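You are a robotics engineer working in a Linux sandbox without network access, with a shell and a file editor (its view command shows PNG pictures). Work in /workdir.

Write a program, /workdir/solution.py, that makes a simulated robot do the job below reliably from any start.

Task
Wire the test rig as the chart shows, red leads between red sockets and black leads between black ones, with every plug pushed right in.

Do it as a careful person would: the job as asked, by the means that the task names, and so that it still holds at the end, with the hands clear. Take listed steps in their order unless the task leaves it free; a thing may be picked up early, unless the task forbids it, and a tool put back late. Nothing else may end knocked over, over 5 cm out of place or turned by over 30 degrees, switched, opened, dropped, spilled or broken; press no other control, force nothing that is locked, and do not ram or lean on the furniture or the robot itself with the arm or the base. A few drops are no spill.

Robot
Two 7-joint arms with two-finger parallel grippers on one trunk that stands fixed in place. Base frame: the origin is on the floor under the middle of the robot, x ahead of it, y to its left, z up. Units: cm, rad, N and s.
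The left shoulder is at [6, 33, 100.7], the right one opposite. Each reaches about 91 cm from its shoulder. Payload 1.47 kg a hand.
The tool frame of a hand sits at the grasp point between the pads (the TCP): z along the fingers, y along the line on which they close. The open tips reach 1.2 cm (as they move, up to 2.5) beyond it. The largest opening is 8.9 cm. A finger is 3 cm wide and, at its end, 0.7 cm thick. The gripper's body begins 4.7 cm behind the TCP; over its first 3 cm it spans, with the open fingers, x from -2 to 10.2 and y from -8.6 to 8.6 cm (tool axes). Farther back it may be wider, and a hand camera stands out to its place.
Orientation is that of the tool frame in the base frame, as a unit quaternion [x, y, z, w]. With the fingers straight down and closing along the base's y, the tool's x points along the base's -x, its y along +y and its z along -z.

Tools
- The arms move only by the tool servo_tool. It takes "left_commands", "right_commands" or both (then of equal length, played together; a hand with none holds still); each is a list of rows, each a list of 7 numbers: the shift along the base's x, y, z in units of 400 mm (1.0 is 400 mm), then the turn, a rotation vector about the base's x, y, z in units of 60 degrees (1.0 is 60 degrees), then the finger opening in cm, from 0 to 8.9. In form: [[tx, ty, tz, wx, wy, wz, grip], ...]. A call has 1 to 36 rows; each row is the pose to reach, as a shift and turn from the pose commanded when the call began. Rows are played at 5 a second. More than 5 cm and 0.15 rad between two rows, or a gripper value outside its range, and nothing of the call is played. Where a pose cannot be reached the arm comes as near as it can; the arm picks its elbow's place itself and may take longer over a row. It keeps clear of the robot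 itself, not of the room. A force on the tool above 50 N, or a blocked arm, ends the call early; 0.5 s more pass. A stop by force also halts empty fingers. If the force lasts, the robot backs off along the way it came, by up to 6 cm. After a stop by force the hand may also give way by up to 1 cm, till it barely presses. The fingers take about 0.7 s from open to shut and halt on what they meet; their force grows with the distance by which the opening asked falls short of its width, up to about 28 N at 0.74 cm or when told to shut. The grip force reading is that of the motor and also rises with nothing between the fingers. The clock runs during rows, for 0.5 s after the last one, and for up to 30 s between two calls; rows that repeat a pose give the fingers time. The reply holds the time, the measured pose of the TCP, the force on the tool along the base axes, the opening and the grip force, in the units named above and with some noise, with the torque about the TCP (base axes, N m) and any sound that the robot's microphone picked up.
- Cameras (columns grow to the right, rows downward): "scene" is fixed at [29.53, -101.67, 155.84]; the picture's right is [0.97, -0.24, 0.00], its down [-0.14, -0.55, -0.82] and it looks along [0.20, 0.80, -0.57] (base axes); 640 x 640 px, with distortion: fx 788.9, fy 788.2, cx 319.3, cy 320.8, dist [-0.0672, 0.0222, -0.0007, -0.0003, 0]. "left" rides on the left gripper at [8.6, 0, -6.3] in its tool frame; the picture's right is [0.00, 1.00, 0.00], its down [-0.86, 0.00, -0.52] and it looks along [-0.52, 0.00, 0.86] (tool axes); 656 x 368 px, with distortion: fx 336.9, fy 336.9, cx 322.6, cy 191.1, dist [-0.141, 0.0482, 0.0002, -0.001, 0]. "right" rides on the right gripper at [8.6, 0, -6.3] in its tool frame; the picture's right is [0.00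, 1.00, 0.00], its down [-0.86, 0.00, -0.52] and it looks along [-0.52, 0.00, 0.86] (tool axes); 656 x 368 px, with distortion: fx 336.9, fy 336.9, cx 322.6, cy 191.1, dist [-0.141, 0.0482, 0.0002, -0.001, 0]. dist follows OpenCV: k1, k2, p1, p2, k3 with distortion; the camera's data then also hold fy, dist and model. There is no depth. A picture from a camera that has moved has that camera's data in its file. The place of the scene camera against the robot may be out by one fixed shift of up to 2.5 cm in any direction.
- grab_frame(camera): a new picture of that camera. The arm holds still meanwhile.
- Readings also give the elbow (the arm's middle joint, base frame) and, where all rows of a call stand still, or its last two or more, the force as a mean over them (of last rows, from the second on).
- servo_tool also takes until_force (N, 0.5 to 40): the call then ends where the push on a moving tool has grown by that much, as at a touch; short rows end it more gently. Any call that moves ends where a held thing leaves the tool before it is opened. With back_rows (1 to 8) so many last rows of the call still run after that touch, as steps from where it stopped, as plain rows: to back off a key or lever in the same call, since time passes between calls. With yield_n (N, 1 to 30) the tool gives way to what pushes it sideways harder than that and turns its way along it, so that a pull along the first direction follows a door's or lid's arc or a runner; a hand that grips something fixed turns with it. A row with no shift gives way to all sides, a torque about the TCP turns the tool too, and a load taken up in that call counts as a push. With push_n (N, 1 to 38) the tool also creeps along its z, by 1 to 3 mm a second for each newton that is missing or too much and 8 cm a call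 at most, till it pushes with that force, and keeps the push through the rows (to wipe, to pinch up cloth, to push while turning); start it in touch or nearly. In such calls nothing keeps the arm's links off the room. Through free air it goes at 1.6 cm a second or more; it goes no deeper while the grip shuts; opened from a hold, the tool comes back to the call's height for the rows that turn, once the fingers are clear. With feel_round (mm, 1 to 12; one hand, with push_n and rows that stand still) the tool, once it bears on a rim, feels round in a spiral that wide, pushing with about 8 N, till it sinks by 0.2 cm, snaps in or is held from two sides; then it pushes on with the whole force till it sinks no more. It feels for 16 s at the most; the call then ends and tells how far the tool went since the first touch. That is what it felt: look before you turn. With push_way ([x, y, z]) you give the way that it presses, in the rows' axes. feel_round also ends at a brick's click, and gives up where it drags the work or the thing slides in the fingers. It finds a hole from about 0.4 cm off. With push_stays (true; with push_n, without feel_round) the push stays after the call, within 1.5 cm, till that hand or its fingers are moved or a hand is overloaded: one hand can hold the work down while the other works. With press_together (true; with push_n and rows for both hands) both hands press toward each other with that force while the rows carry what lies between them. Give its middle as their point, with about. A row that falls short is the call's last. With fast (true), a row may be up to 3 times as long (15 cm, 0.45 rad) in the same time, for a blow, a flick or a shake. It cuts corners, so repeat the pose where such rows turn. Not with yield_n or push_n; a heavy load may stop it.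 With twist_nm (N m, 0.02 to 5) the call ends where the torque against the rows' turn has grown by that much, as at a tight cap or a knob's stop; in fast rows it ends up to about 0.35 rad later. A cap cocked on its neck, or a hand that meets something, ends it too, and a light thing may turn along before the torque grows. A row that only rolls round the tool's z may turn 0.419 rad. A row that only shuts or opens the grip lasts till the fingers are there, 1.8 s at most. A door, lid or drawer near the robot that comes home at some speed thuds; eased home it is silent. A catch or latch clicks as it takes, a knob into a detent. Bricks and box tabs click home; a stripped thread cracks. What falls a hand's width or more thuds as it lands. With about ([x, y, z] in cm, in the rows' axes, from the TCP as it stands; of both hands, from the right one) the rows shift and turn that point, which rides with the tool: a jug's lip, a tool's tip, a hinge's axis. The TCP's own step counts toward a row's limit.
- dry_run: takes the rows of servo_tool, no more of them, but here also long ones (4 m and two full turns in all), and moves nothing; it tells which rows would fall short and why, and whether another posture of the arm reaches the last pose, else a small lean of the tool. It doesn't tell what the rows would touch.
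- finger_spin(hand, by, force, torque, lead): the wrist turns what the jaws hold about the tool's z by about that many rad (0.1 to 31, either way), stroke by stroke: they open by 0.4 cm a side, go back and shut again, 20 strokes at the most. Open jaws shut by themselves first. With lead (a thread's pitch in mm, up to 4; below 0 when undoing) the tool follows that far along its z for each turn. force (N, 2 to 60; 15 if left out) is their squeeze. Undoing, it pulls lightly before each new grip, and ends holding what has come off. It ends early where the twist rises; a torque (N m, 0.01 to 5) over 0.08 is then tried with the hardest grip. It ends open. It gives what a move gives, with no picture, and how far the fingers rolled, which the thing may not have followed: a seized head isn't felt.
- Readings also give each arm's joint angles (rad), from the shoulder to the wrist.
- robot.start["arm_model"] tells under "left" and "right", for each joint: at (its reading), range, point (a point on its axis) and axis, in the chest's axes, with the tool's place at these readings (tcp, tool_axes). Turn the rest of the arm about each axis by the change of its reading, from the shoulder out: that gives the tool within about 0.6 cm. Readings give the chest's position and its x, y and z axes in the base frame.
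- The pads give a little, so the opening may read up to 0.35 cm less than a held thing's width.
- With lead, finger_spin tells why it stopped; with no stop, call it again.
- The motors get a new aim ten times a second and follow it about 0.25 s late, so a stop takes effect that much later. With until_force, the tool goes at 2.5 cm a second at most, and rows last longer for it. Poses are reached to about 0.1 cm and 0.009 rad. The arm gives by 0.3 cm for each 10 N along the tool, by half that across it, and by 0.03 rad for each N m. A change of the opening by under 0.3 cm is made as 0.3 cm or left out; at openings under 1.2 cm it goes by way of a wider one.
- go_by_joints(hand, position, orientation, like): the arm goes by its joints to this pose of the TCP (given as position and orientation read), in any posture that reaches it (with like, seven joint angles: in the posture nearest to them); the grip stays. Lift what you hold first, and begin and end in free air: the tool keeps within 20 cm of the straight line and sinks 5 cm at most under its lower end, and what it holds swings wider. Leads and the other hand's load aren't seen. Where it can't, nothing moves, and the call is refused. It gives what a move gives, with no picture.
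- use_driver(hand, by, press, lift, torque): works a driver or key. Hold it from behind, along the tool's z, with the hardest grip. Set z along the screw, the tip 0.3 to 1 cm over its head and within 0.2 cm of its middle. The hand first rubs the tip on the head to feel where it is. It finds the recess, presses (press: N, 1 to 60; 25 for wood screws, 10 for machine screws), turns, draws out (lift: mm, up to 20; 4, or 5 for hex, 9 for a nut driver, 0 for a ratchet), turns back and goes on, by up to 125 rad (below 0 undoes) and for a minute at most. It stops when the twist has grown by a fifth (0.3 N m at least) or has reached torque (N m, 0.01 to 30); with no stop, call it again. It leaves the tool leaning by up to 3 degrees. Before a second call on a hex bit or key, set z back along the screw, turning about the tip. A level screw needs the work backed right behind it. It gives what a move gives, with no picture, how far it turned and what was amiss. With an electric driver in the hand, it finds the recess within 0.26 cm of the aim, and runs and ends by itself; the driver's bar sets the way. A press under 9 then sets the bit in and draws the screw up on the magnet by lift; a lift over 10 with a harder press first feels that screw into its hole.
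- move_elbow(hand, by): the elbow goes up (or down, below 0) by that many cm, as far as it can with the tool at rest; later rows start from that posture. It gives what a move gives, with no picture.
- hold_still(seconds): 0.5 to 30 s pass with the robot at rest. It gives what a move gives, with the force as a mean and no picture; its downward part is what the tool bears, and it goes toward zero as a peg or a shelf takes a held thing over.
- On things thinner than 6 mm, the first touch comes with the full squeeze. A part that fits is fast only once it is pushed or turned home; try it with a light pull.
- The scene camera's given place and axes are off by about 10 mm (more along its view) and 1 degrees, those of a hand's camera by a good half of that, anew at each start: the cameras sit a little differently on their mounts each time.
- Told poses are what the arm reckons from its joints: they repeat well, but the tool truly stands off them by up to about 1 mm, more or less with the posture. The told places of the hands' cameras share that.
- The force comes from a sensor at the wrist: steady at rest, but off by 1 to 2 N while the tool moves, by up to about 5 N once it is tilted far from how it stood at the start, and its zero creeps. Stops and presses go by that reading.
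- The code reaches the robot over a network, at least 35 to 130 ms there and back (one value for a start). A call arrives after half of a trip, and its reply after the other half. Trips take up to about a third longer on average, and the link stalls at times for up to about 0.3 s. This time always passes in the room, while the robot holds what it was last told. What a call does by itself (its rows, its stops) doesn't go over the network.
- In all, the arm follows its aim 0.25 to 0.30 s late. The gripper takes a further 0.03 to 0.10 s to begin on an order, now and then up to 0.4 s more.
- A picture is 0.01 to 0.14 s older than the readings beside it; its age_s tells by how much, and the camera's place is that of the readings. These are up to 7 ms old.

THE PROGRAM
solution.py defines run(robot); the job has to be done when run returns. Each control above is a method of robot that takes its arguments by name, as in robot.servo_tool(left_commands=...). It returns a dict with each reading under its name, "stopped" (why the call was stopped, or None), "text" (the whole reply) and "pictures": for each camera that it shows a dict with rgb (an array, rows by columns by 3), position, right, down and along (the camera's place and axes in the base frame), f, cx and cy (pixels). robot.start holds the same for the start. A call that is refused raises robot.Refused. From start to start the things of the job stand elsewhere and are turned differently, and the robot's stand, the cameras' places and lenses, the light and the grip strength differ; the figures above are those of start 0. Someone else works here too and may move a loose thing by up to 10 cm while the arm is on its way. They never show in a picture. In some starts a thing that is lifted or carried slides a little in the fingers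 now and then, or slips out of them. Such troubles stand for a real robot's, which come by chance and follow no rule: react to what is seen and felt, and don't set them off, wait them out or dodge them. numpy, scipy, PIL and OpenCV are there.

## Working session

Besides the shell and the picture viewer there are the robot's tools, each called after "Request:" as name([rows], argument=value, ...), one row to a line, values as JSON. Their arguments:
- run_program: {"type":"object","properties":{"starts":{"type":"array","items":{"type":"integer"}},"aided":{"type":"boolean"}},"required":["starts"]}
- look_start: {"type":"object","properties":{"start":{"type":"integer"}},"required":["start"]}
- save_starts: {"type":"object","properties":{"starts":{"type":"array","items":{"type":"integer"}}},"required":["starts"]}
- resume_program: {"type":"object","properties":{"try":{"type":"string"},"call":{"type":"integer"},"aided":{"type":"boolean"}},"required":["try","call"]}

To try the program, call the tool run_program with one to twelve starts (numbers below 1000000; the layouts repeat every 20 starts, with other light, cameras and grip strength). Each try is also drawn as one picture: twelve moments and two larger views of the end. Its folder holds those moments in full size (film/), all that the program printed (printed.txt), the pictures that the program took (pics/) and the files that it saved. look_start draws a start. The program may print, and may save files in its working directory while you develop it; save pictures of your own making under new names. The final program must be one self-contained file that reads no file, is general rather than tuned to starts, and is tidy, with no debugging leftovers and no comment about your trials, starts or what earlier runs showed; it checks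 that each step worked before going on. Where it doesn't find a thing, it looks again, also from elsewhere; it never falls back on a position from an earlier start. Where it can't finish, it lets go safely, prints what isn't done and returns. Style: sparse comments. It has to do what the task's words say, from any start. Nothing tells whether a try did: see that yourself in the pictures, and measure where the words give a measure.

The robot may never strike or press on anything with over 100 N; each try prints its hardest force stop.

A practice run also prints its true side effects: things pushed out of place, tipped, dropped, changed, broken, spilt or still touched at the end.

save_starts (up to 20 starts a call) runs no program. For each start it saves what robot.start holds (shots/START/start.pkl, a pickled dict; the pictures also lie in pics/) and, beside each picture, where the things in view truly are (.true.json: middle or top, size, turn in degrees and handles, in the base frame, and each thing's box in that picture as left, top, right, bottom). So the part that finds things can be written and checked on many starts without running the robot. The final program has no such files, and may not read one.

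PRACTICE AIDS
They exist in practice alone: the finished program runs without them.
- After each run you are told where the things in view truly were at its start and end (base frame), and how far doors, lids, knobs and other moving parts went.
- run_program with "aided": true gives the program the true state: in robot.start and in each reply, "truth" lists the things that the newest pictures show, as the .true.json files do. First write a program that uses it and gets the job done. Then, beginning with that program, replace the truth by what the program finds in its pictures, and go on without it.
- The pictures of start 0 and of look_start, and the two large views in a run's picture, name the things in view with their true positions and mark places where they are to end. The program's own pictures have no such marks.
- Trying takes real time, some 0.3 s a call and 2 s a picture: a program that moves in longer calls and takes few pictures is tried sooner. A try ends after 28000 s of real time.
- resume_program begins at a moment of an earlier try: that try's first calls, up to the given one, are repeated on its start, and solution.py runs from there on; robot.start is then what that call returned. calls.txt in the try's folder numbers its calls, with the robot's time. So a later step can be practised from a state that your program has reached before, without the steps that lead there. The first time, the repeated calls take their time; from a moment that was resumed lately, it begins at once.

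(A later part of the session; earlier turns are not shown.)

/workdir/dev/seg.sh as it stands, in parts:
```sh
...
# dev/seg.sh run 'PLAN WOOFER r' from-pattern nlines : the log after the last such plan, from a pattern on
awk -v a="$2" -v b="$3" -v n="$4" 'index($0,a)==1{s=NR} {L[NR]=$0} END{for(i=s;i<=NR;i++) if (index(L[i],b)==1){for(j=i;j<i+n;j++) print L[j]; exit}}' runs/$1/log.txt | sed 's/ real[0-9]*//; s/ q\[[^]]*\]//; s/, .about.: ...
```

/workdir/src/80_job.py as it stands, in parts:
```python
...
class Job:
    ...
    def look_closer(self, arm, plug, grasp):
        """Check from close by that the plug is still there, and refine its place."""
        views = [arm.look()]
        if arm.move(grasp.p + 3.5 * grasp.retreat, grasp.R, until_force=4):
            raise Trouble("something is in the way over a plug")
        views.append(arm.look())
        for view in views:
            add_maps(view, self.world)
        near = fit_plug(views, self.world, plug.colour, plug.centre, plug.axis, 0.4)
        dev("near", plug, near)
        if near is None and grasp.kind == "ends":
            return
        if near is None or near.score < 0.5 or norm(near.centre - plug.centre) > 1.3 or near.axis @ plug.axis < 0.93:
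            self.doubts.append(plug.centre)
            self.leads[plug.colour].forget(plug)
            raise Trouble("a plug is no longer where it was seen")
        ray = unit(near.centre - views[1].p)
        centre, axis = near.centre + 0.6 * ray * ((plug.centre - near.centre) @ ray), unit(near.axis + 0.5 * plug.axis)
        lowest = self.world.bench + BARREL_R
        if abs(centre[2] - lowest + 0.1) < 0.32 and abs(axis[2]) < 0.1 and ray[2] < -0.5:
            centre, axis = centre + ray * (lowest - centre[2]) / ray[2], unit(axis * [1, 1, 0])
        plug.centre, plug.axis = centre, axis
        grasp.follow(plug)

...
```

```bash
cd /workdir; for r in 025_start103 025_start104; do echo == $r; awk '/^  #[0-9]/{n=$1} /^(PLAN)/{print n,$1,$2,substr($3,1,1)} /^(SHIFT)/{print n,$1} /^(PUSHED|PULLED|FIRST|STROKE|OUT-|LOW-|HIGH-|The |Not done)/{print "   ",n,$0}' runs/$r/log.txt | cut -c1-100; done | head -230
```

```text
== 025_start103
#21 PLAN TWEETER r
    #39 FIRST [ 0.11 -0.09 -0.45]
    #40 PUSHED 1.83 True
    #41 PULLED 0.02
#54 SHIFT
    #67 HIGH-TWEETER, red: the fingers closed to 0.0 cm, which is not the width of the ends
#81 PLAN HIGH r
    #99 FIRST [ 0.06 -0.02 -0.22]
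    #100 PUSHED 1.82 True
    #101 PULLED 0.01
#114 PLAN TWEETER b
    #132 FIRST [ 0.08 -0.07 -0.62]
    #133 PUSHED 1.80 True
    #134 PULLED 0.02
#147 PLAN HIGH b
    #166 FIRST [ 0.05 -0.   -0.51]
    #167 PUSHED 1.72 True
    #168 PULLED 0.02
#181 PLAN WOOFER r
    #200 FIRST [-0.09 -0.03 -0.21]
    #201 PUSHED 1.89 True
    #202 PULLED 0.03
#216 PLAN LOW r
    #238 FIRST [ 0.09  0.01 -0.12]
    #239 PUSHED 1.74 True
    #240 PULLED 0.03
#254 PLAN WOOFER b
    #275 FIRST [ 0.06 -0.02 -0.26]
    #276 PUSHED 1.75 True
    #277 PULLED 0.02
#290 PLAN LOW b
    #311 FIRST [ 0.12  0.06 -0.38]
    #312 PUSHED 1.79 True
    #313 PULLED 0.07
#327 PLAN IN r
    #346 FIRST [ 0.08 -0.07 -0.38]
    #347 PUSHED 1.84 True
    #348 PULLED 0.14
#361 SHIFT
#391 PLAN OUT r
    #412 FIRST [ 0.07  0.06 -0.31]
    #413 PUSHED 1.85 True
    #414 PULLED 0.08
#427 PLAN IN b
    #452 FIRST [-0.04  0.03 -0.45]
    #453 PUSHED 1.69 True
    #454 PULLED 0.04
#469 PLAN OUT b
    #485 OUT-IN, black: the arm has no way from a plug to its socket
#496 PLAN OUT b
    #517 FIRST [0.03 0.03 0.04]
    #518 PUSHED 0.15 False
    #524 STROKE [3.71 0.56 0.  ] -0.13 1.23
    #530 STROKE [-5.19 -0.78  0.  ] -0.36 0.32
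    #536 STROKE [ 0.45 -2.97  0.  ] -0.36 0.19
    #542 STROKE [-0.33  2.23  0.  ] -0.36 0.18
    #546 FIRST [ 0.03  0.02 -0.03]
    #547 PUSHED 0.04 False
    #552 STROKE [1.31 1.83 0.  ] -0.02 2.29
    #557 STROKE [-3.06 -4.27  0.  ] -0.02 5.31
    #562 STROKE [ 3.86 -2.77  0.  ] -0.03 4.71
    #567 STROKE [-4.27  3.06  0.  ] -0.03 5.2
    #571 FIRST [-0.07 -0.05 -0.03]
    #572 PUSHED 0.03 False
    #577 STROKE [3.41 2.09 0.  ] -0.03 4.0
    #582 STROKE [-4.48 -2.74  0.  ] -0.03 5.32
    #587 STROKE [ 1.44 -2.35  0.  ] -0.04 2.74
    #592 STROKE [-2.74  4.48  0.  ] -0.04 5.26
    #596 FIRST [ 0.07  0.04 -0.03]
    #597 PUSHED 0.05 False
    #602 STROKE [ 3.87 -0.99  0.  ] -0.04 4.0
    #607 STROKE [-5.09  1.3   0.  ] -0.04 5.23
    #612 STROKE [-0.99 -3.87  0.  ] -0.04 3.98
    #617 STROKE [0.56 2.18 0.  ] -0.04 2.26
    #621 FIRST [ 0.04  0.02 -0.05]
    #622 PUSHED 0.05 False
    #632 OUT-IN, black: a plug did not go home
#644 PLAN OUT b
    #660 OUT-IN, black: the arm has no way from a plug to its socket
#671 SHIFT
#697 PLAN OUT b
    #718 FIRST [-0.13 -0.03  0.05]
    #719 PUSHED 0.12 False
    #724 STROKE [3.71 0.56 0.  ] -0.08 3.75
    #729 STROKE [-5.19 -0.78  0.  ] -0.12 5.31
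    #735 STROKE [ 0.41 -2.72  0.  ] -0.12 0.14
    #740 STROKE [-0.33  2.23  0.  ] -0.12 2.22
    #746 FIRST [-0.01 -0.01 -0.25]
    #747 PUSHED 1.48 False
    #751 PUSHED 1.84 True
    #752 PULLED 0.84
    #758 STROKE [1.31 1.83 0.  ] -0.1 0.6
    #763 STROKE [-3.06 -4.27  0.  ] -0.1 5.2
    #768 STROKE [ 2.24 -1.6   0.  ] -0.11 2.76
    #773 STROKE [-4.27  3.06  0.  ] -0.11 5.3
    #777 FIRST [-0.1  -0.01 -0.14]
    #778 PUSHED 1.86 True
    #779 PULLED 0.13
== 025_start104
#21 PLAN TWEETER r
    #41 FIRST [-0.03  0.04 -0.27]
    #42 PUSHED 1.58 False
    #46 PUSHED 1.77 True
    #47 PULLED 0.34
    #53 STROKE [3.75 0.03 0.  ] -0.17 0.46
    #59 STROKE [-5.25 -0.05  0.  ] -0.17 0.9
    #65 STROKE [ 0.05 -5.25  0.  ] -0.19 0.44
    #71 STROKE [-0.05  5.25  0.  ] -0.19 4.18
    #75 FIRST [-0.06  0.02 -0.23]
    #76 PUSHED 1.94 True
    #77 PULLED 0.03
#90 PLAN HIGH r
    #108 FIRST [ 0.1  -0.08 -0.72]
    #109 PUSHED 1.91 True
    #110 PULLED 0.01
#124 PLAN WOOFER b
    #142 FIRST [ 0.07 -0.13 -0.78]
    #143 PUSHED 1.95 True
    #144 PULLED 0.03
#158 PLAN LOW b
    #177 FIRST [ 0.08 -0.05 -0.61]
    #178 PUSHED 1.84 True
    #179 PULLED 0.01
#193 PLAN WOOFER r
    #211 FIRST [ 0.02 -0.01 -0.26]
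    #212 PUSHED 1.73 False
    #216 PUSHED 1.42 False
    #225 STROKE [3.75 0.03 0.  ] 0.09 0.52
    #230 STROKE [-5.25 -0.05  0.  ] 0.08 5.25
    #235 STROKE [ 0.02 -2.25  0.  ] 0.08 2.27
    #240 STROKE [-0.05  5.25  0.  ] 0.06 5.21
    #246 FIRST [-0.05  0.18 -0.45]
    #247 PUSHED 1.87 True
    #248 PULLED 0.01
#262 PLAN LOW r
    #280 FIRST [ 0.12 -0.   -0.66]
    #281 PUSHED 1.94 True
    #282 PULLED 0.02
#296 PLAN HIGH b
    #315 FIRST [ 0.04 -0.02 -0.55]
    #316 PUSHED 1.78 True
    #317 PULLED 0.01
    #330 HIGH-TWEETER, black: the other end of a black lead was not found
    #338 HIGH-TWEETER, black: the other end of a black lead was not found
#346 SHIFT
    #359 HIGH-TWEETER, black: the other end of a black lead was not found
    #370 HIGH-TWEETER, black: the other end of a black lead was not found
    #378 HIGH-TWEETER, black: the other end of a black lead was not found
#386 SHIFT
    #399 HIGH-TWEETER, black: the other end of a black lead was not found
#410 PLAN TWEETER b
    #432 FIRST [ 0.09  0.06 -0.48]
    #433 PUSHED 1.89 True
    #434 PULLED 0.09
#447 PLAN IN r
    #469 FIRST [ 0.01 -0.01 -0.5 ]
    #470 PUSHED 1.73 True
    #471 PULLED 0.21
    #476 STROKE [3.75 0.16 0.  ] -0.07 3.76
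    #481 STROKE [-5.25 -0.23  0.  ] -0.07 5.24
    #486 STROKE [ 0.23 -5.25  0.  ] -0.07 5.18
    #492 STROKE [-0.23  5.25  0.  ] -0.07 0.34
    #496 FIRST [ 0.12  0.01 -0.55]
    #497 PUSHED 1.77 True
    #498 PULLED 0.26
    #503 STROKE [3.33 3.73 0.  ] -0.06 5.0
    #508 STROKE [-3.49 -3.92  0.  ] -0.1 5.26
    #513 STROKE [ 3.17 -2.83  0.  ] -0.1 4.2
    #518 STROKE [-3.92  3.49  0.  ] -0.1 5.34
    #522 FIRST [ 0.1   0.04 -0.34]
    #523 PUSHED 1.49 False
    #527 PUSHED 1.61 True
    #528 PULLED 0.34
    #534 STROKE [3.61 1.71 0.  ] 0.06 0.6
    #539 STROKE [-4.74 -2.25  0.  ] 0.06 5.23
    #544 STROKE [ 2.25 -4.74  0.  ] 0.06 5.23
    #549 STROKE [-2.25  4.74  0.  ] 0.05 5.31
    #553 FIRST [ 0.09  0.05 -0.38]
    #554 PUSHED 1.71 True
    #555 PULLED 0.22
    #560 STROKE [ 3.51 -1.31  0.  ] -0.0 3.76
    #565 STROKE [-4.92  1.83  0.  ] -0.0 5.22
    #570 STROKE [-1.83 -4.92  0.  ] -0.0 5.2
    #576 STROKE [1.83 4.92 0.  ] -0.0 0.62
    #580 FIRST [ 0.02 -0.03 -0.21]
    #581 PUSHED 1.80 True
    #582 PULLED 0.19
    #592 OUT-IN, red: a plug did not go home
#604 PLAN IN r
    #625 FIRST [ 0.04 -0.02 -0.37]
    #626 PUSHED 1.63 True
    #627 PULLED 0.08
#641 PLAN OUT r
    #659 FIRST [ 0.03  0.04 -0.45]
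    #660 PUSHED 1.61 True
    #661 PULLED 0.06
#676 PLAN IN b
    #686 OUT-IN, black: the fingers closed to 0.0 cm, which is not the width of the barrel
#698 PLAN IN b
    #708 OUT-IN, black: the fingers closed to 0.0 cm, which is not the width of the barrel
#720 PLAN IN b
    #743 FIRST [-0.05 -0.05 -0.28]
    #744 PUSHED 1.51 True
    #745 PULLED 0.25
    #751 STROKE [2.   0.09 0.  ] 0.17 0.46
    #756 STROKE [-5.25 -0.23  0.  ] 0.14 5.19
    #761 STROKE [ 0.13 -3.    0.  ] 0.14 3.02
    #767 STROKE [-0.11  2.5   0.  ] 0.14 0.5
    #771 FIRST [-0.04 -0.01 -0.33]
    #772 PUSHED 1.54 True
    #773 PULLED 0.12
#786 PLAN OUT b
    #793 OUT-IN, black: a plug is no longer where it was seen
#805 SHIFT
#833 PLAN OUT b
    #841 OUT-IN, black: a plug is no longer where it was seen
#853 PLAN OUT b
    #863 OUT-IN, black: the fingers closed to 0.0 cm, which is not the width of the barrel
#875 PLAN OUT b
    #882 OUT-IN, black: a plug is no longer where it was seen
#894 SHIFT
#917 PLAN OUT b
    #936 FIRST [ 0.02  0.02 -0.42]
    #937 PUSHED 1.68 True
    #938 PULLED 0.06
```

```bash
cd /workdir && ls runs | tr '\n' ' ' | cut -c1-900; echo; for r in runs/016_start* runs/014_start* runs/013_start*; do awk -v r=$r '/^PLAN/{if(s ~ /False/ && s ~ /True/) print r, p, s; p=$2" "substr($3,1,1); s=""} /^PUSHED/{s=s" "$2" "$3} END{if(s ~ /False/&& s ~ /True/) print r,p,s}' $r/log.txt; done; ls runs/016_start101 | head -40 | tr '\n' ' '
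```

```text
002_start2 003_start2 004_start0 004_start1 004_start7 005_start2 006_start0 006_start1 006_start2 006_start3 006_start4 006_start5 006_start6 006_start7 006_start8 006_start9 007_start10 007_start11 007_start12 007_start13 007_start14 007_start15 007_start16 007_start17 007_start18 007_start19 008_start2 008_start5 009_start2 010_start5 011_start5 012_start5 013_start0 013_start2 013_start5 013_start7 014_start7 015_start7 016_start100 016_start101 016_start103 016_start104 016_start106 016_start107 016_start108 016_start109 016_start110 016_start111 016_start112 016_start113 017_start103 018_start103 019_start103 020_start103 021_start103 022_start103 023_start103 024_start103 025_start103 025_start104 

runs/016_start101 WOOFER r  1.33 False 1.90 True
runs/016_start101 WOOFER b  1.47 False 2.04 True
runs/016_start104 TWEETER r  1.62 False 2.37 True
runs/016_start104 IN b  1.58 False 1.74 False 2.69 True
runs/016_start107 OUT r  1.51 False 1.66 False 2.79 True
runs/016_start108 HIGH b  1.21 False 2.08 True
runs/016_start112 HIGH b  1.16 False 1.74 True
runs/016_start112 IN r  1.58 False 2.07 True
runs/016_start112 OUT r  1.59 False 2.12 True
runs/016_start113 WOOFER r  1.65 False 1.86 False 2.15 False 2.14 False 2.29 False 2.76 False 2.65 True
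runs/016_start113 LOW b  0.21 False 1.91 True
runs/016_start113 HIGH b  1.62 False 1.91 True
runs/013_start0 WOOFER r  1.28 False 1.84 True
calls.txt film film.png log.txt pics printed.txt seen01.jpg seen01.pkl seen02.jpg seen02.pkl seen03.jpg seen03.pkl seen04.jpg seen04.pkl seen05.jpg seen05.pkl seen06.jpg seen06.pkl seen07.jpg seen07.pkl seen08.jpg seen08.pkl seen09.jpg seen09.pkl seen10.jpg seen10.pkl seen11.jpg seen11.pkl seen12.jpg seen12.pkl seen13.jpg seen13.pkl seen14.jpg seen14.pkl seen15.jpg seen15.pkl seen16.jpg seen16.pkl seen17.jpg seen17.pkl awk: fatal: cannot open file `runs/014_start7/log.txt' for reading: No such file or directory
```

```bash
cd /workdir && sed 's/ real[0-9]*//; s/ q\[[^]]*\]//; s/, .about.: \[[^]]*\]//; s/until_force/uf/' runs/025_start104/log.txt | awk '/^  #46[6-9] |^  #47[01] |^  #49[5-8] |^  #62[4-7] |^  #10[7-9] |^  #110 /' | cut -c1-330; echo; sed 's/ real[0-9]*//; s/ q\[[^]]*\]//; s/, .about.: \[[^]]*\]//; s/until_force/uf/' runs/025_start103/log.txt | awk '/^  #51[0-9] /{f=1} /^  #520 /{exit} f' | cut -c1-260
```

```text
  #107 look right 132_right.png
  #108 servo right n19 {'uf': 4} t231.8 p[66.27, -1.02, 83.06] F[0.8, 0.1, 0.8] w1.24  stopped in row 15 (right hand): the force on the tool changed by as much as was asked; the commanded pose now  
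  #109 servo right n8 {'push_n': 24, 'feel_round': 4} t235.0 p[66.25, -0.98, 81.82] F[1.1, -0.4, 0.9] w1.24  stopped in row 8 (right hand): it sank and bears again, or is held from two sides; the commanded pose is now t ['heard: snap']
  #110 servo right n6 {'push_n': 5} t236.8 p[66.26, -1.0, 81.83] F[3.3, 0.6, -4.6] w1.24   
  #466 servo left n5 {'uf': 5.0} t992.6 p[65.8, 15.61, 88.3] F[0.0, -0.9, 0.3] w1.24   
  #467 servo left n2 {'uf': 5.0} t993.8 p[65.87, 15.57, 86.86] F[-0.2, -0.8, 0.3] w1.24   
  #468 look left 518_left.png
  #469 servo left n19 {'uf': 4} t998.0 p[65.65, 15.39, 83.21] F[-0.2, -0.4, 1.0] w1.24  stopped in row 14 (left hand): the force on the tool changed by as much as was asked; the commanded pose now l 
  #470 servo left n8 {'push_n': 24, 'feel_round': 4} t1001.4 p[65.66, 15.43, 81.95] F[-0.4, -0.6, 1.5] w1.24  stopped in row 8 (left hand): it sank and bears again, or is held from two sides; the commanded pose is now th ['heard: snap']
  #471 servo left n6 {'push_n': 5} t1003.2 p[65.72, 15.45, 82.16] F[-0.9, -1.0, -5.4] w1.24   
  #495 look left 546_left.png
  #496 servo left n19 {'uf': 4} t1047.1 p[65.68, 15.43, 83.12] F[0.1, 0.0, 1.3] w1.2  stopped in row 14 (left hand): the force on the tool changed by as much as was asked; the commanded pose now l 
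  #497 servo left n8 {'push_n': 24, 'feel_round': 4} t1050.1 p[65.66, 15.43, 81.88] F[0.4, -0.3, 1.5] w1.2  stopped in row 8 (left hand): it sank and bears again, or is held from two sides; the commanded pose is now th ['heard: snap']
  #498 servo left n6 {'push_n': 5} t1051.9 p[65.67, 15.45, 82.14] F[-1.1, -0.7, -5.7] w1.2   
  #624 look left 679_left.png
  #625 servo left n19 {'uf': 4} t1287.4 p[65.88, 15.07, 83.38] F[-0.3, -0.7, 1.1] w1.24  stopped in row 13 (left hand): the force on the tool changed by as much as was asked; the commanded pose now l 
  #626 servo left n8 {'push_n': 24, 'feel_round': 4} t1290.3 p[65.9, 15.14, 82.07] F[0.2, -0.7, 0.9] w1.24  stopped in row 8 (left hand): it sank and bears again, or is held from two sides; the commanded pose is now th ['heard: snap']
  #627 servo left n6 {'push_n': 5} t1292.1 p[65.86, 15.1, 82.15] F[-1.9, 0.3, -8.2] w1.24   

  #510 servo left n6 {'uf': 5.0} t1068.7 p[58.44, 30.52, 87.44] F[0.0, -0.2, -0.2] w1.21   
  #511 servo left n5 {'uf': 5.0} t1070.3 p[60.32, 31.23, 88.34] F[0.5, -0.4, -0.3] w1.21   
  #512 servo left n5 {'uf': 5.0} t1071.9 p[62.25, 32.03, 89.13] F[0.0, -0.3, -0.5] w1.21   
  #513 servo left n1 {'uf': 5.0} t1073.1 p[62.23, 32.09, 87.63] F[0.2, -0.1, 0.1] w1.21   
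  #514 look left 564_left.png
HELD [ 0.2  -0.02  0.17] [-0.95  0.    0.31] 0.04 [0.51 0.65 0.49] [-0.02 -0.05  0.  ] 0.65
  #515 servo left n1 {'uf': 5.0} t1074.4 p[62.1, 31.92, 87.65] F[0.2, -0.2, 0.0] w1.21   
  #516 look left 566_left.png
HELD [0.   0.02 0.  ] [-0.95  0.    0.31] 0.0 [0.48 0.59 0.49] [0.25 0.58 0.  ] 0.19
  #517 servo left n19 {'uf': 4} t1078.0 p[61.77, 31.87, 84.63] F[0.2, -0.3, 0.6] w1.21  stopped in row 10 (left hand): the force on the tool changed by as much as was asked; the commanded pose now l 
FIRST [0.03 0.03 0.04]
  #518 servo left n8 {'push_n': 24, 'feel_round': 4} t1095.3 p[61.74, 31.7, 84.42] F[-1.4, 2.2, 8.3] w1.21   
PUSHED 0.15 False
  #519 servo left n5 {'uf': 14} t1096.9 p[61.75, 31.41, 86.2] F[0.3, -0.4, -0.4] w1.21   
```

```bash
cd /workdir && cat dev/sheet.py | head -20; P=runs/025_start104/pics; Q=runs/025_start103/pics; grep -A1 -E "^  #(468|495|521|552|579|624) look" runs/025_start104/log.txt | grep -v '^--' | cut -c1-130;  grep -A1 -E "^  #(514|516|54[3-5]|570|595|620|71[5-7]|745|776) look" runs/025_start103/log.txt | grep -v '^--' | cut -c1-130
```

```text
import sys
from PIL import Image, ImageDraw
def sheet(files, out, cols=2, scale=1.0):
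    ims=[Image.open(f).convert('RGB') for f in files]
    ims=[i.resize((int(i.width*scale),int(i.height*scale)),Image.LANCZOS) if scale!=1 else i for i in ims]
    w=max(i.width for i in ims)
    rows=[ims[i:i+cols] for i in range(0,len(ims),cols)]
    H=sum(max(i.height for i in r) for r in rows)
    S=Image.new('RGB',(w*cols,H)); y=0; k=0
    d=ImageDraw.Draw(S)
    for r in rows:
        for j,i in enumerate(r):
            S.paste(i,(j*w,y)); d.text((j*w+3,y+3),files[k].split('/')[-1],fill=(255,255,0)); k+=1
        y+=max(i.height for i in r)
    S.save(out)
if __name__=='__main__':
    sheet(sys.argv[4:],sys.argv[1],int(sys.argv[2]),float(sys.argv[3]))
  #468 look left 518_left.png
HELD [ 0.09 -0.06  0.15] [-0.99  0.    0.17] 0.01 [0.91 0.75 0.8 ] [0. 0. 0.] 0.0
  #495 look left 546_left.png
HELD [-0.    0.06  0.05] [-0.99  0.    0.15] 0.02 [0.97 0.8  0.78] [0. 0. 0.] 0.0
  #521 look left 573_left.png
HELD [-0.01  0.02 -0.01] [-0.99  0.    0.15] 0.0 [0.99 0.82 0.82] [0. 0. 0.] 0.0
  #552 look left 605_left.png
HELD [-0.08  0.   -0.07] [-0.99  0.    0.11] 0.02 [0.94 0.81 0.81] [0. 0. 0.] 0.0
  #579 look left 633_left.png
HELD [-0.02  0.02 -0.  ] [-0.99  0.    0.1 ] 0.01 [0.95 0.81 0.82] [0. 0. 0.] 0.0
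  #624 look left 679_left.png
HELD [-0.02  0.   -0.  ] [-0.97 -0.    0.23] 0.01 [0.93 0.74 0.71] [0.05 0.03 0.  ] 0.95
  #514 look left 564_left.png
HELD [ 0.2  -0.02  0.17] [-0.95  0.    0.31] 0.04 [0.51 0.65 0.49] [-0.02 -0.05  0.  ] 0.65
  #516 look left 566_left.png
HELD [0.   0.02 0.  ] [-0.95  0.    0.31] 0.0 [0.48 0.59 0.49] [0.25 0.58 0.  ] 0.19
  #545 look left 596_left.png
HELD [-0.27 -0.06 -0.08] [-0.98  0.    0.21] 0.11 [0.3  0.58 0.53] [ 0.05 -0.08  0.  ] 0.7
  #570 look left 622_left.png
HELD [-0.29 -0.08 -0.09] [-0.98  0.    0.2 ] 0.12 [0.31 0.57 0.51] [ 0.02 -0.05  0.  ] 0.75
  #595 look left 648_left.png
HELD [-0.29 -0.04 -0.09] [-0.98  0.    0.2 ] 0.12 [0.3  0.59 0.56] [ 0.02 -0.08  0.  ] 0.72
  #620 look left 674_left.png
HELD [-0.27 -0.04 -0.06] [-0.98  0.    0.2 ] 0.12 [0.28 0.58 0.54] [ 0.02 -0.05  0.  ] 0.73
  #715 look left 771_left.png
HELD [ 0.15 -0.04  0.16] [-0.96 -0.    0.29] 0.01 [0.76 0.68 0.53] [ 0.02 -0.08  0.  ] 0.97
  #717 look left 773_left.png
HELD [-0.   -0.04 -0.02] [-0.96 -0.    0.3 ] 0.01 [0.79 0.68 0.56] [ 0.02 -0.05  0.  ] 0.91
  #745 look left 802_left.png
HELD [0.01 0.   0.03] [-0.99 -0.    0.15] 0.01 [0.9  0.72 0.67] [ 0.02 -0.08  0.  ] 0.79
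  #776 look left 834_left.png
HELD [ 0.02 -0.04 -0.08] [-0.99  0.    0.16] 0.04 [0.89 0.69 0.66] [ 0.02 -0.08  0.  ] 0.83
```

```bash
cd /workdir && P=runs/025_start104/pics; Q=runs/025_start103/pics; python3 dev/sheet.py v/a.png 2 1.0 $P/518_left.png $P/679_left.png $Q/564_left.png $Q/566_left.png $Q/596_left.png $Q/773_left.png
```

```text
(no output)
```

View /workdir/v/a.png

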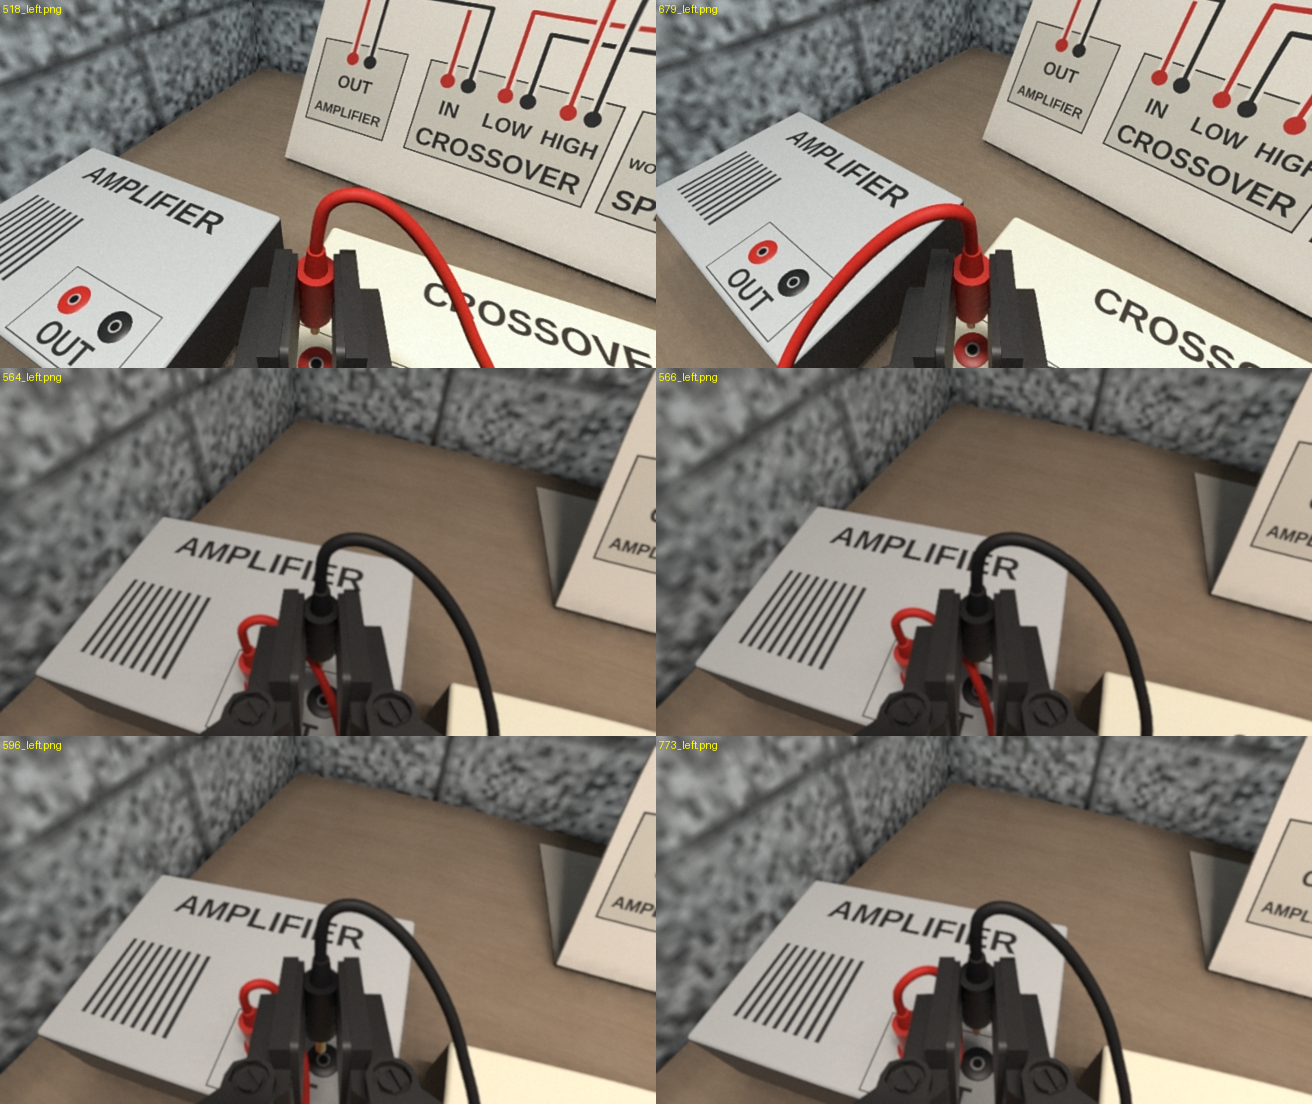

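```bash
cd /workdir && grep -n "push_n" /tmp/src_before_sweep/80_job.py | head; grep -B2 -A3 -n "for force in" /tmp/src_before_sweep/80_job.py | head -12; sed 's/ real[0-9]*//; s/ q\[[^]]*\]//; s/, .about.: \[[^]]*\]//; s/until_force/uf/' runs/025_start104/log.txt | awk '/^  #47[2] |^  #499 |^  #529 |^  #556 /' | cut -c1-200;  awk '/^  #[0-9]/{n=substr($1,2)+0} n>=317 && n<=411 && !/^  #/ && !/ r\[/' runs/025_start104/log.txt | cut -c1-150 | head -70
```

```text
246:            arm.play([arm.pose] * 8, push_n=force, push_way=(-UP).tolist(), feel_round=4,
240-        arm.play(way, until_force=4)
241-        dev("first", arm.pose[0] - grasp.over(hole, yaw, 0)[0])
242:        for force in (25, 25, 32):
243-            level = grasp.over(hole, yaw, 0)[0][2]
244-            if arm.pose[0][2] > level + 0.6:
245-                return False
  #472 servo left n8 {'uf': 14} t1005.4 p[65.65, 15.48, 85.81] F[-0.6, -0.6, -0.3] w1.24   ['heard: pop']
  #499 servo left n8 {'uf': 14} t1054.0 p[65.72, 15.45, 85.68] F[-0.2, -0.3, 0.4] w1.2   ['heard: pop']
  #529 servo left n7 {'uf': 14} t1112.2 p[65.62, 15.55, 86.18] F[-0.2, -0.5, 0.1] w1.2   ['heard: pop']
  #556 servo left n7 {'uf': 14} t1161.7 p[65.73, 15.47, 86.05] F[-0.8, -0.5, 0.0] w1.2   ['heard: pop']
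PULLED 0.01
ARCH red HIGH [] NOT FOLLOWED
ARCH red TWEETER [('HIGH', 0.3)] OK
ARCH black LOW [('WOOFER', 0.28)] OK
SEEN 8 views 4 bench 74.07
      0 HIGH b[68.62 -4.91 81.23][-0. -0. -1.]0.88 mate None 0.0 cord 55 gap 1.4 
      1  b[48.01 40.66 74.63][-0.29  0.96  0.02]0.93 mate 2 3.2 cord 51 gap 12.5 
      2  b[52.04 41.89 74.63][-0.29  0.96  0.  ]0.90 mate 1 3.2 cord 51 gap 8.5 
HIGH-TWEETER, black: the other end of a black lead was not found
SEEN 9 views 4 bench 74.07
      0 HIGH b[68.62 -4.91 81.23][-0. -0. -1.]0.88 mate None 0.0 cord 54 gap 1.4 
      1  b[48.01 40.66 74.63][-0.29  0.96  0.02]0.93 mate 2 3.2 cord 51 gap 12.5 
      2  b[52.04 41.89 74.63][-0.29  0.96  0.  ]0.90 mate 1 3.2 cord 51 gap 8.5 
HIGH-TWEETER, black: the other end of a black lead was not found
TRACK OUT 0.13 0.00 [  1.5 -11.4   0. ] 0.096 
SEEN 10 views 4 bench 74.07
      0 HIGH b[68.62 -4.91 81.23][-0. -0. -1.]0.88 mate None 0.0 cord 55 gap 1.4 
      1  b[48.01 40.66 74.63][-0.29  0.96  0.02]0.93 mate 2 3.2 cord 51 gap 12.5 
      2  b[52.04 41.89 74.63][-0.29  0.96  0.  ]0.90 mate 1 3.2 cord 51 gap 8.5 
SHIFT b[68.62 -4.91 81.23][-0. -0. -1.]0.88 right cost 3.69 grasp 3.63 cord retreat [ 0.2  -0.24  0.95] axis [-1. -0. -0.] centre [-0.5  -0.    1.52] 
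TOUCH False [0.02 0.99 0.  ]
LAY [ 58.16 -10.06  77.26]
HIGH-TWEETER, black: the other end of a black lead was not found
ARCH red HIGH [] NOT FOLLOWED
ARCH red TWEETER [] NOT FOLLOWED
SEEN 11 views 4 bench 74.07
      0 HIGH b[68.62 -4.91 81.23][-0. -0. -1.]0.88 mate None 0.0 cord 55 gap 1.4 
      1  b[48.01 40.66 74.63][-0.29  0.96  0.02]0.93 mate 2 3.2 cord 51 gap 12.5 
      2  b[52.04 41.89 74.63][-0.29  0.96  0.  ]0.90 mate 1 3.2 cord 51 gap 8.5 
HIGH-TWEETER, black: the other end of a black lead was not found
SEEN 12 views 4 bench 74.07
      0 HIGH b[68.62 -4.91 81.23][-0. -0. -1.]0.88 mate None 0.0 cord 55 gap 1.4 
      1  b[48.01 40.66 74.63][-0.29  0.96  0.02]0.93 mate 2 3.2 cord 51 gap 12.5 
      2  b[52.04 41.89 74.63][-0.29  0.96  0.  ]0.90 mate 1 3.2 cord 51 gap 8.5 
HIGH-TWEETER, black: the other end of a black lead was not found
ARCH red HIGH [] NOT FOLLOWED
ARCH red TWEETER [('HIGH', 0.32)] OK
SEEN 13 views 4 bench 74.07
      0 HIGH b[68.62 -4.91 81.23][-0. -0. -1.]0.88 mate None 0.0 cord 55 gap 1.4 
      1  b[48.01 40.66 74.63][-0.29  0.96  0.02]0.93 mate 2 3.2 cord 51 gap 12.5 
      2  b[52.04 41.89 74.63][-0.29  0.96  0.  ]0.90 mate 1 3.2 cord 51 gap 8.5 
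SHIFT b[68.62 -4.91 81.23][-0. -0. -1.]0.88 right cost 2.97 grasp 2.91 cord retreat [ 0.18 -0.58  0.79] axis [-1.  0.  0.] centre [-0.5  -0.    1.52] 
TOUCH False [-0.01  0.99  0.  ]
LAY [50.16 -4.32 77.23]
HIGH-TWEETER, black: the other end of a black lead was not found
ARCH red TWEETER [] NOT FOLLOWED
SEEN 14 views 4 bench 74.07
      0 HIGH b[68.62 -4.91 81.23][-0. -0. -1.]0.88 mate 3 0.5 cord 55 gap 1.4 
      1  b[48.01 40.66 74.63][-0.29  0.96  0.02]0.93 mate 2 3.2 cord 51 gap 12.5 
      2  b[52.04 41.89 74.63][-0.29  0.96  0.  ]0.90 mate 1 3.2 cord 51 gap 8.5 
      3  b[58.17 -7.67 74.75][0.79 0.61 0.07]0.66 mate 0 0.5 cord 54 gap 6.4 
   option 0.00 TWEETER b[58.17 -7.67 74.75][0.79 0.61 0.07]0.66 right cost 5.85 grasp 1.86 barrel retreat [-0.05 -0.04  1.  
PLAN TWEETER b[58.17 -7.67 74.75][0.79 0.61 0.07]0.66 right cost 5.85 grasp 1.86 barrel retreat [-0.05 -0.04  1.  ] axis [-0.98 -0.    0.18] centre [-
```

View /workdir/runs/025_start104/seen08.jpg

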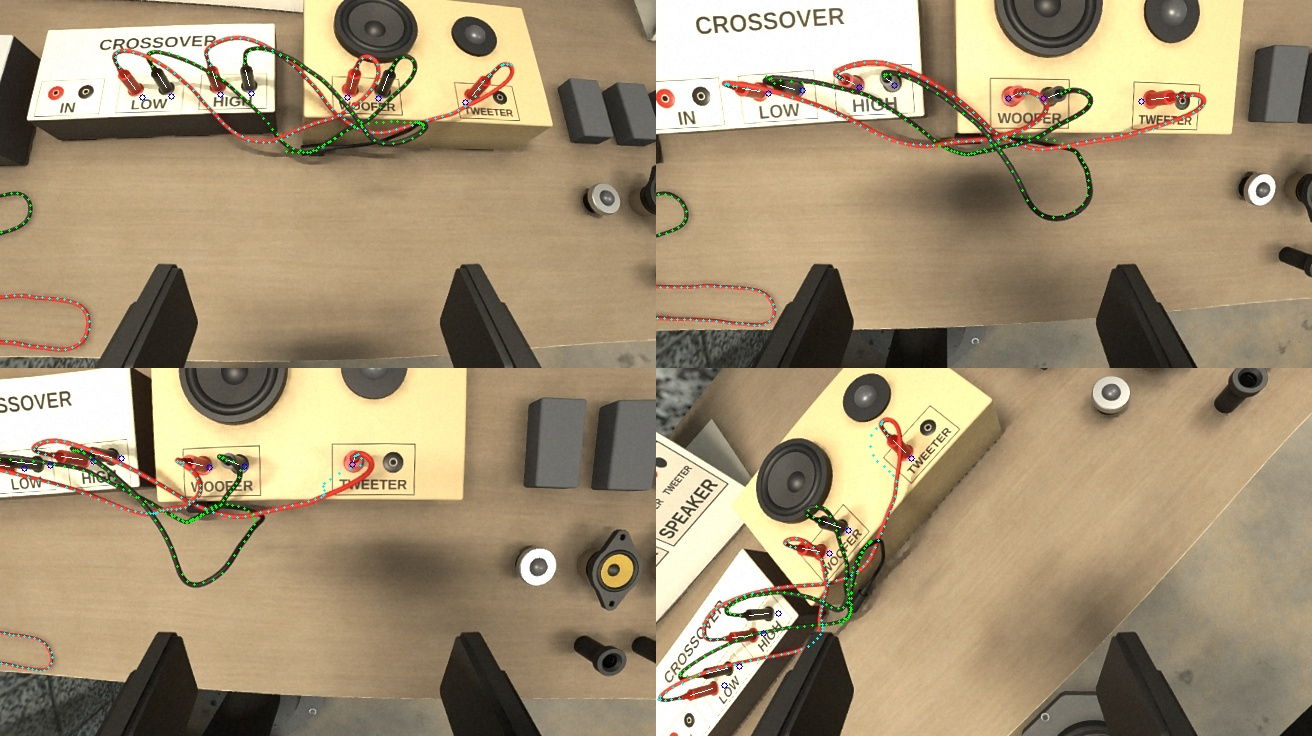

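```bash
cd /workdir && awk '/^  #[0-9]/{n=substr($1,2)+0} n>=675 && n<=918 && ((!/^  #/ && !/^ *[0-9] +r\[/ && !/^(ARCH|STROKE|HELD|FIRST|PU|WAY|   option|TRACK)/) || (/look/ && n!=0 && 0))' runs/025_start104/log.txt | cut -c1-165 | head -70; grep -E "^  #(68[0-6]|70[2-8]|79[0-3]|8[35][7-9]|8[46][0-3]|87[8-9]|88[0-2]) look" runs/025_start104/log.txt | tr '\n' ' '
```

```text
SEEN 18 views 4 bench 74.07
      0  b[48.03 40.64 74.72][-0.29  0.96  0.04]0.91 mate 1 3.2 cord 51 gap 12.5 
      1  b[52.05 41.85 74.72][-0.29  0.96  0.04]0.91 mate 0 3.2 cord 51 gap 8.5 
PLAN IN b[52.05 41.85 74.72][-0.29  0.96  0.04]0.91 left cost 2.24 grasp 0.66 barrel retreat [ 0.01 -0.03  1.  ] axis [-0.98 -0.    0.18] centre [-0.5  -0.    2.43] 
NEAR b[52.05 41.85 74.72][-0.29  0.96  0.04]0.91 -> b[51.96 41.74 75.54][-0.28  0.94 -0.18]0.52
TOUCH False [0.03 0.99 0.  ]
OUT-IN, black: the fingers closed to 0.0 cm, which is not the width of the barrel
SEEN 19 views 4 bench 74.07
      0  b[48.02 40.64 74.67][-0.29  0.96  0.04]0.91 mate 1 3.2 cord 51 gap 12.5 
      1  b[52.06 41.88 74.63][-0.29  0.96  0.03]0.91 mate 0 3.2 cord 51 gap 8.4 
PLAN IN b[52.06 41.88 74.63][-0.29  0.96  0.03]0.91 left cost 2.70 grasp 1.12 barrel retreat [ 0.01 -0.03  1.  ] axis [-0.98 -0.    0.18] centre [-0.5   0.    2.43] 
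NEAR b[52.06 41.88 74.63][-0.29  0.96  0.03]0.91 -> b[51.79 42.22 75.33][-0.26  0.92 -0.3 ]0.52
TOUCH False [0.02 0.99 0.  ]
OUT-IN, black: the fingers closed to 0.0 cm, which is not the width of the barrel
SEEN 20 views 4 bench 74.07
      0  b[48.03 40.62 74.75][-0.29  0.96  0.02]0.92 mate 1 3.2 cord 51 gap 12.5 
      1  b[52.08 41.86 74.69][-0.27  0.96  0.04]0.91 mate 0 3.2 cord 51 gap 8.4 
PLAN IN b[52.08 41.86 74.69][-0.27  0.96  0.04]0.91 left cost 2.94 grasp 1.36 barrel retreat [ 0.01 -0.04  1.  ] axis [-0.98 -0.    0.18] centre [-0.5  -0.    2.43] 
NEAR b[52.08 41.86 74.69][-0.27  0.96  0.04]0.91 -> b[52.07 41.47 75.23][-0.27  0.96  0.01]0.51
TOUCH True [-0.48  0.42  1.  ]
SEEN 21 views 4 bench 74.07
      0 IN b[67.85 13.09 81.23][-0. -0. -1.]0.91 mate 1 3.5 cord 40 gap 1.4 
      1  b[52.23 31.47 74.67][-0.63  0.78  0.02]0.95 mate 0 3.5 cord 40 gap 8.5 
PLAN OUT b[52.23 31.47 74.67][-0.63  0.78  0.02]0.95 left cost 2.49 grasp 0.66 barrel retreat [ 0.01 -0.02  1.  ] axis [-0.98 -0.    0.18] centre [-0.5   0.    2.43]
NEAR b[52.23 31.47 74.67][-0.63  0.78  0.02]0.95 -> b[52.37 31.14 75.4 ][-0.63  0.77 -0.12]0.47
OUT-IN, black: a plug is no longer where it was seen
SEEN 22 views 4 bench 74.07
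      0 IN b[67.85 13.09 81.23][-0. -0. -1.]0.91 mate 1 1.4 cord 43 gap 1.4 
      1  b[52.22 31.49 74.64][-0.62  0.78  0.  ]0.94 mate 0 1.4 cord 30 gap 8.5 
SHIFT b[52.22 31.49 74.64][-0.62  0.78  0.  ]0.94 left cost 2.86 grasp 2.74 ends retreat [-0.36 -0.29  0.89] axis [-0. -1.  0.] centre [ 0.   -0.    2.82] open 4.2
NEAR b[52.22 31.49 74.64][-0.62  0.78  0.  ]0.94 -> b[52.23 31.49 74.74][-0.63  0.77  0.09]0.95
TOUCH True [-0.22  0.    1.  ]
LAY [53.19 27.45 78.47]
SEEN 23 views 4 bench 74.07
      0 IN b[67.85 13.09 81.23][-0. -0. -1.]0.91 mate 1 1.4 cord 23 gap 1.4 
      1  b[51.91 27.89 74.7 ][-0.63  0.77  0.04]0.96 mate 0 1.4 cord 41 gap 8.9 
PLAN OUT b[51.91 27.89 74.7 ][-0.63  0.77  0.04]0.96 left cost 2.76 grasp 0.80 barrel retreat [ 0.02 -0.03  1.  ] axis [-0.98 -0.    0.18] centre [-0.5   0.    2.43]
NEAR b[51.91 27.89 74.7 ][-0.63  0.77  0.04]0.96 -> b[51.74 27.98 75.56][-0.59  0.72 -0.35]0.52
OUT-IN, black: a plug is no longer where it was seen
SEEN 24 views 4 bench 74.07
      0 IN b[67.85 13.09 81.23][-0. -0. -1.]0.91 mate 1 1.4 cord 43 gap 1.4 
      1  b[51.92 27.9  74.63][-0.64  0.77 -0.  ]0.96 mate 0 1.4 cord 41 gap 8.9 
PLAN OUT b[51.92 27.9  74.63][-0.64  0.77 -0.  ]0.96 left cost 4.76 grasp 2.82 barrel retreat [-0.  0.  1.] axis [-0.98  0.    0.18] centre [-0.5   0.    2.43] open 
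NEAR b[51.92 27.9  74.63][-0.64  0.77 -0.  ]0.96 -> b[52.12 27.55 75.67][-0.63  0.75 -0.2 ]0.50
TOUCH False [0.   0.99 0.  ]
OUT-IN, black: the fingers closed to 0.0 cm, which is not the width of the barrel
SEEN 25 views 4 bench 74.07
      0 IN b[67.85 13.09 81.23][-0. -0. -1.]0.91 mate 1 1.5 cord 43 gap 1.4 
      1  b[51.85 27.94 74.64][-0.65  0.76 -0.  ]0.96 mate 0 1.5 cord 41 gap 9.0 
PLAN OUT b[51.85 27.94 74.64][-0.65  0.76 -0.  ]0.96 left cost 5.24 grasp 3.31 barrel retreat [-0.  0.  1.] axis [-0.98 -0.    0.18] centre [-0.5  -0.    2.43] open 
NEAR b[51.85 27.94 74.64][-0.65  0.76 -0.  ]0.96 -> b[51.67 28.28 75.4 ][-0.65  0.67 -0.34]0.47
OUT-IN, black: a plug is no longer where it was seen
SEEN 26 views 4 bench 74.07
      0 IN b[67.85 13.09 81.23][-0. -0. -1.]0.91 mate 1 1.4 cord 42 gap 1.4 
      1  b[51.84 27.95 74.62][-0.65  0.76  0.02]0.94 mate 0 1.4 cord 41 gap 9.0 
SHIFT b[51.84 27.95 74.62][-0.65  0.76  0.02]0.94 left cost 1.48 grasp 1.41 cord retreat [-0. -0.  1.] axis [ 1.  0. -0.] centre [-0.5   0.    2.38] open 2.0
TOUCH True [-0.07  0.06  1.  ]
LAY [49.87 21.37 78.12]
SEEN 27 views 4 bench 74.07
      0 IN b[67.85 13.09 81.23][-0. -0. -1.]0.91 mate 1 6.0 cord 46 gap 1.4 
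      1  b[45.99 25.12 74.68][-0.86  0.51  0.02]0.96 mate 0 6.0 cord 46 gap 14.9 
PLAN OUT b[45.99 25.12 74.68][-0.86  0.51  0.02]0.96 left cost 2.80 grasp 0.76 barrel retreat [ 0.01 -0.01  1.  ] axis [-0.98 -0.    0.18] centre [-0.5   0.    2.43]
  #680 look left 737_left.png   #682 look left 739_left.png   #702 look left 759_left.png   #704 look left 761_left.png   #790 look left 849_left.png   #792 look left 851_left.png   #838 look left 898_left.png   #840 look left 900_left.png   #857 look left 918_left.png   #859 look left 920_left.png   #879 look left 940_left.png   #881 look left 942_left.png 
```

```bash
cd /workdir && cat dev/off.py | head -60; P=runs/025_start104/pics; python3 dev/sheet.py v/a.png 2 1.0 $P/737_left.png $P/739_left.png $P/849_left.png $P/851_left.png
```

```text
import glob,pickle,time,json,sys,os
for f in sorted(glob.glob('/workdir/src/*.py')): exec(compile(open(f).read(),f,'exec'))
def dev(*a): pass
np.set_printoptions(precision=2,suppress=True,linewidth=200)
def load(path):
    d=json.load(open(path.replace('.png','.json')))
    d['rgb']=cv2.imread(path)[:,:,::-1].copy()
    return d
def loadrun(run):
    st=pickle.load(open(f'{run}/state.pkl','rb'))
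    w=World(); w.wall=max(st.get('wall',0),st['sockets']['OUT','red'][1]+17)
    w.set_rig(st['sockets'],[mkview(f,st) for f in looks(run,1)] if os.path.exists(f'{run}/seen01.pkl') else [])
    return st,w
def mkview(f,st,opening=8.9):
    h='left' if 'left' in os.path.basename(f) else 'right'
    v=View(load(f),st['mounts'][h],h,opening); v.name=os.path.basename(f); return v
def draw(v,plugs=(),paths=(),w=None):
    im=v.rgb.copy()
    P=lambda x:np.clip(v.project(np.array(x))[0],-2000,2000).round().astype(np.int32)
    for k,p in enumerate(paths):
        if p is not None and len(p):
            uv=P(p); uv=uv[uv[:,0]>-900]
            if len(uv): cv2.polylines(im,[uv],False,[(0,255,255),(0,255,0),(255,0,255),(255,255,0),(80,120,255),(255,160,0)][k%6],1)
    for p in plugs:
        a=P([p.centre-p.axis*1.35,p.centre+p.axis*1.35,p.tip])
        if (a>-900).all():
            cv2.line(im,tuple(a[0]),tuple(a[1]),(0,255,0),1); cv2.circle(im,tuple(a[2]),3,(0,0,255),1)
            cv2.putText(im,'%.2f'%p.score,tuple(a[2]+4),0,0.35,(255,255,255))
    if w:
        for m,ax,lo,hi in [(b.middle,b.axes,b.low,b.high) for b in w.units]:
            for z in (0,lo[2]):
                uv=P(m+np.array([[lo[0],lo[1],z],[hi[0],lo[1],z],[hi[0],hi[1],z],[lo[0],hi[1],z]])@ax.T)
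                for q in uv: cv2.circle(im,tuple(q),2,(0,255,255),-1)
    cv2.putText(im,getattr(v,'name',''),(3,12),0,0.4,(255,255,0))
    return im
def save(ims,out,cols=2):
    ims=list(ims)
    while len(ims)%cols: ims.append(ims[0]*0)
    cv2.imwrite(out,np.vstack([np.hstack(ims[i:i+cols]) for i in range(0,len(ims),cols)])[:,:,::-1])
def looks(run,n):
    """Picture files that fed SEEN n."""
    L=open(f'{run}/log.txt').read().splitlines()
    i=[k for k,l in enumerate(L) if l.startswith(f'SEEN {n} ')][0]
    c=int(L[i].split()[3])
    return [f'{run}/pics/'+l.split()[-1] for l in L[:i] if ' look ' in l][-min(c,8):]
class _Fake:
    class Refused(Exception): pass
    def __init__(s,S): s.start=pickle.load(open(f'/workdir/shots/{S%20}/start.pkl','rb'))
def setq(job,h,q):
    a=job.arms[h]; p,R=(x[0] for x in a.kin.forward(q)[:2])
    job.readings.update({f'{h}_joint angles':q,f'{h}_position':p,f'{h}_orientation':Rotation.from_matrix(R).as_quat()})
def offjob(run,n):
    """A job in the state of SEEN n of a run."""
    S=int(run.split('start')[-1]); job=Job(_Fake(S)); st,w=loadrun(run)
    job.world.__dict__.update(w.__dict__); w=job.world
    d=pickle.load(open(f'{run}/seen{n:02d}.pkl','rb'))
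    if 'sockets' in d:
        w.wall=st['wall']
        for b in w.units:
            pl=np.array([d['sockets'][k] for k in b.local]); side=pl[0]-pl[-1]; b.put(pl.mean(0),np.arctan2(-side[0],side[1])); w.sockets.update(b.sockets())
```

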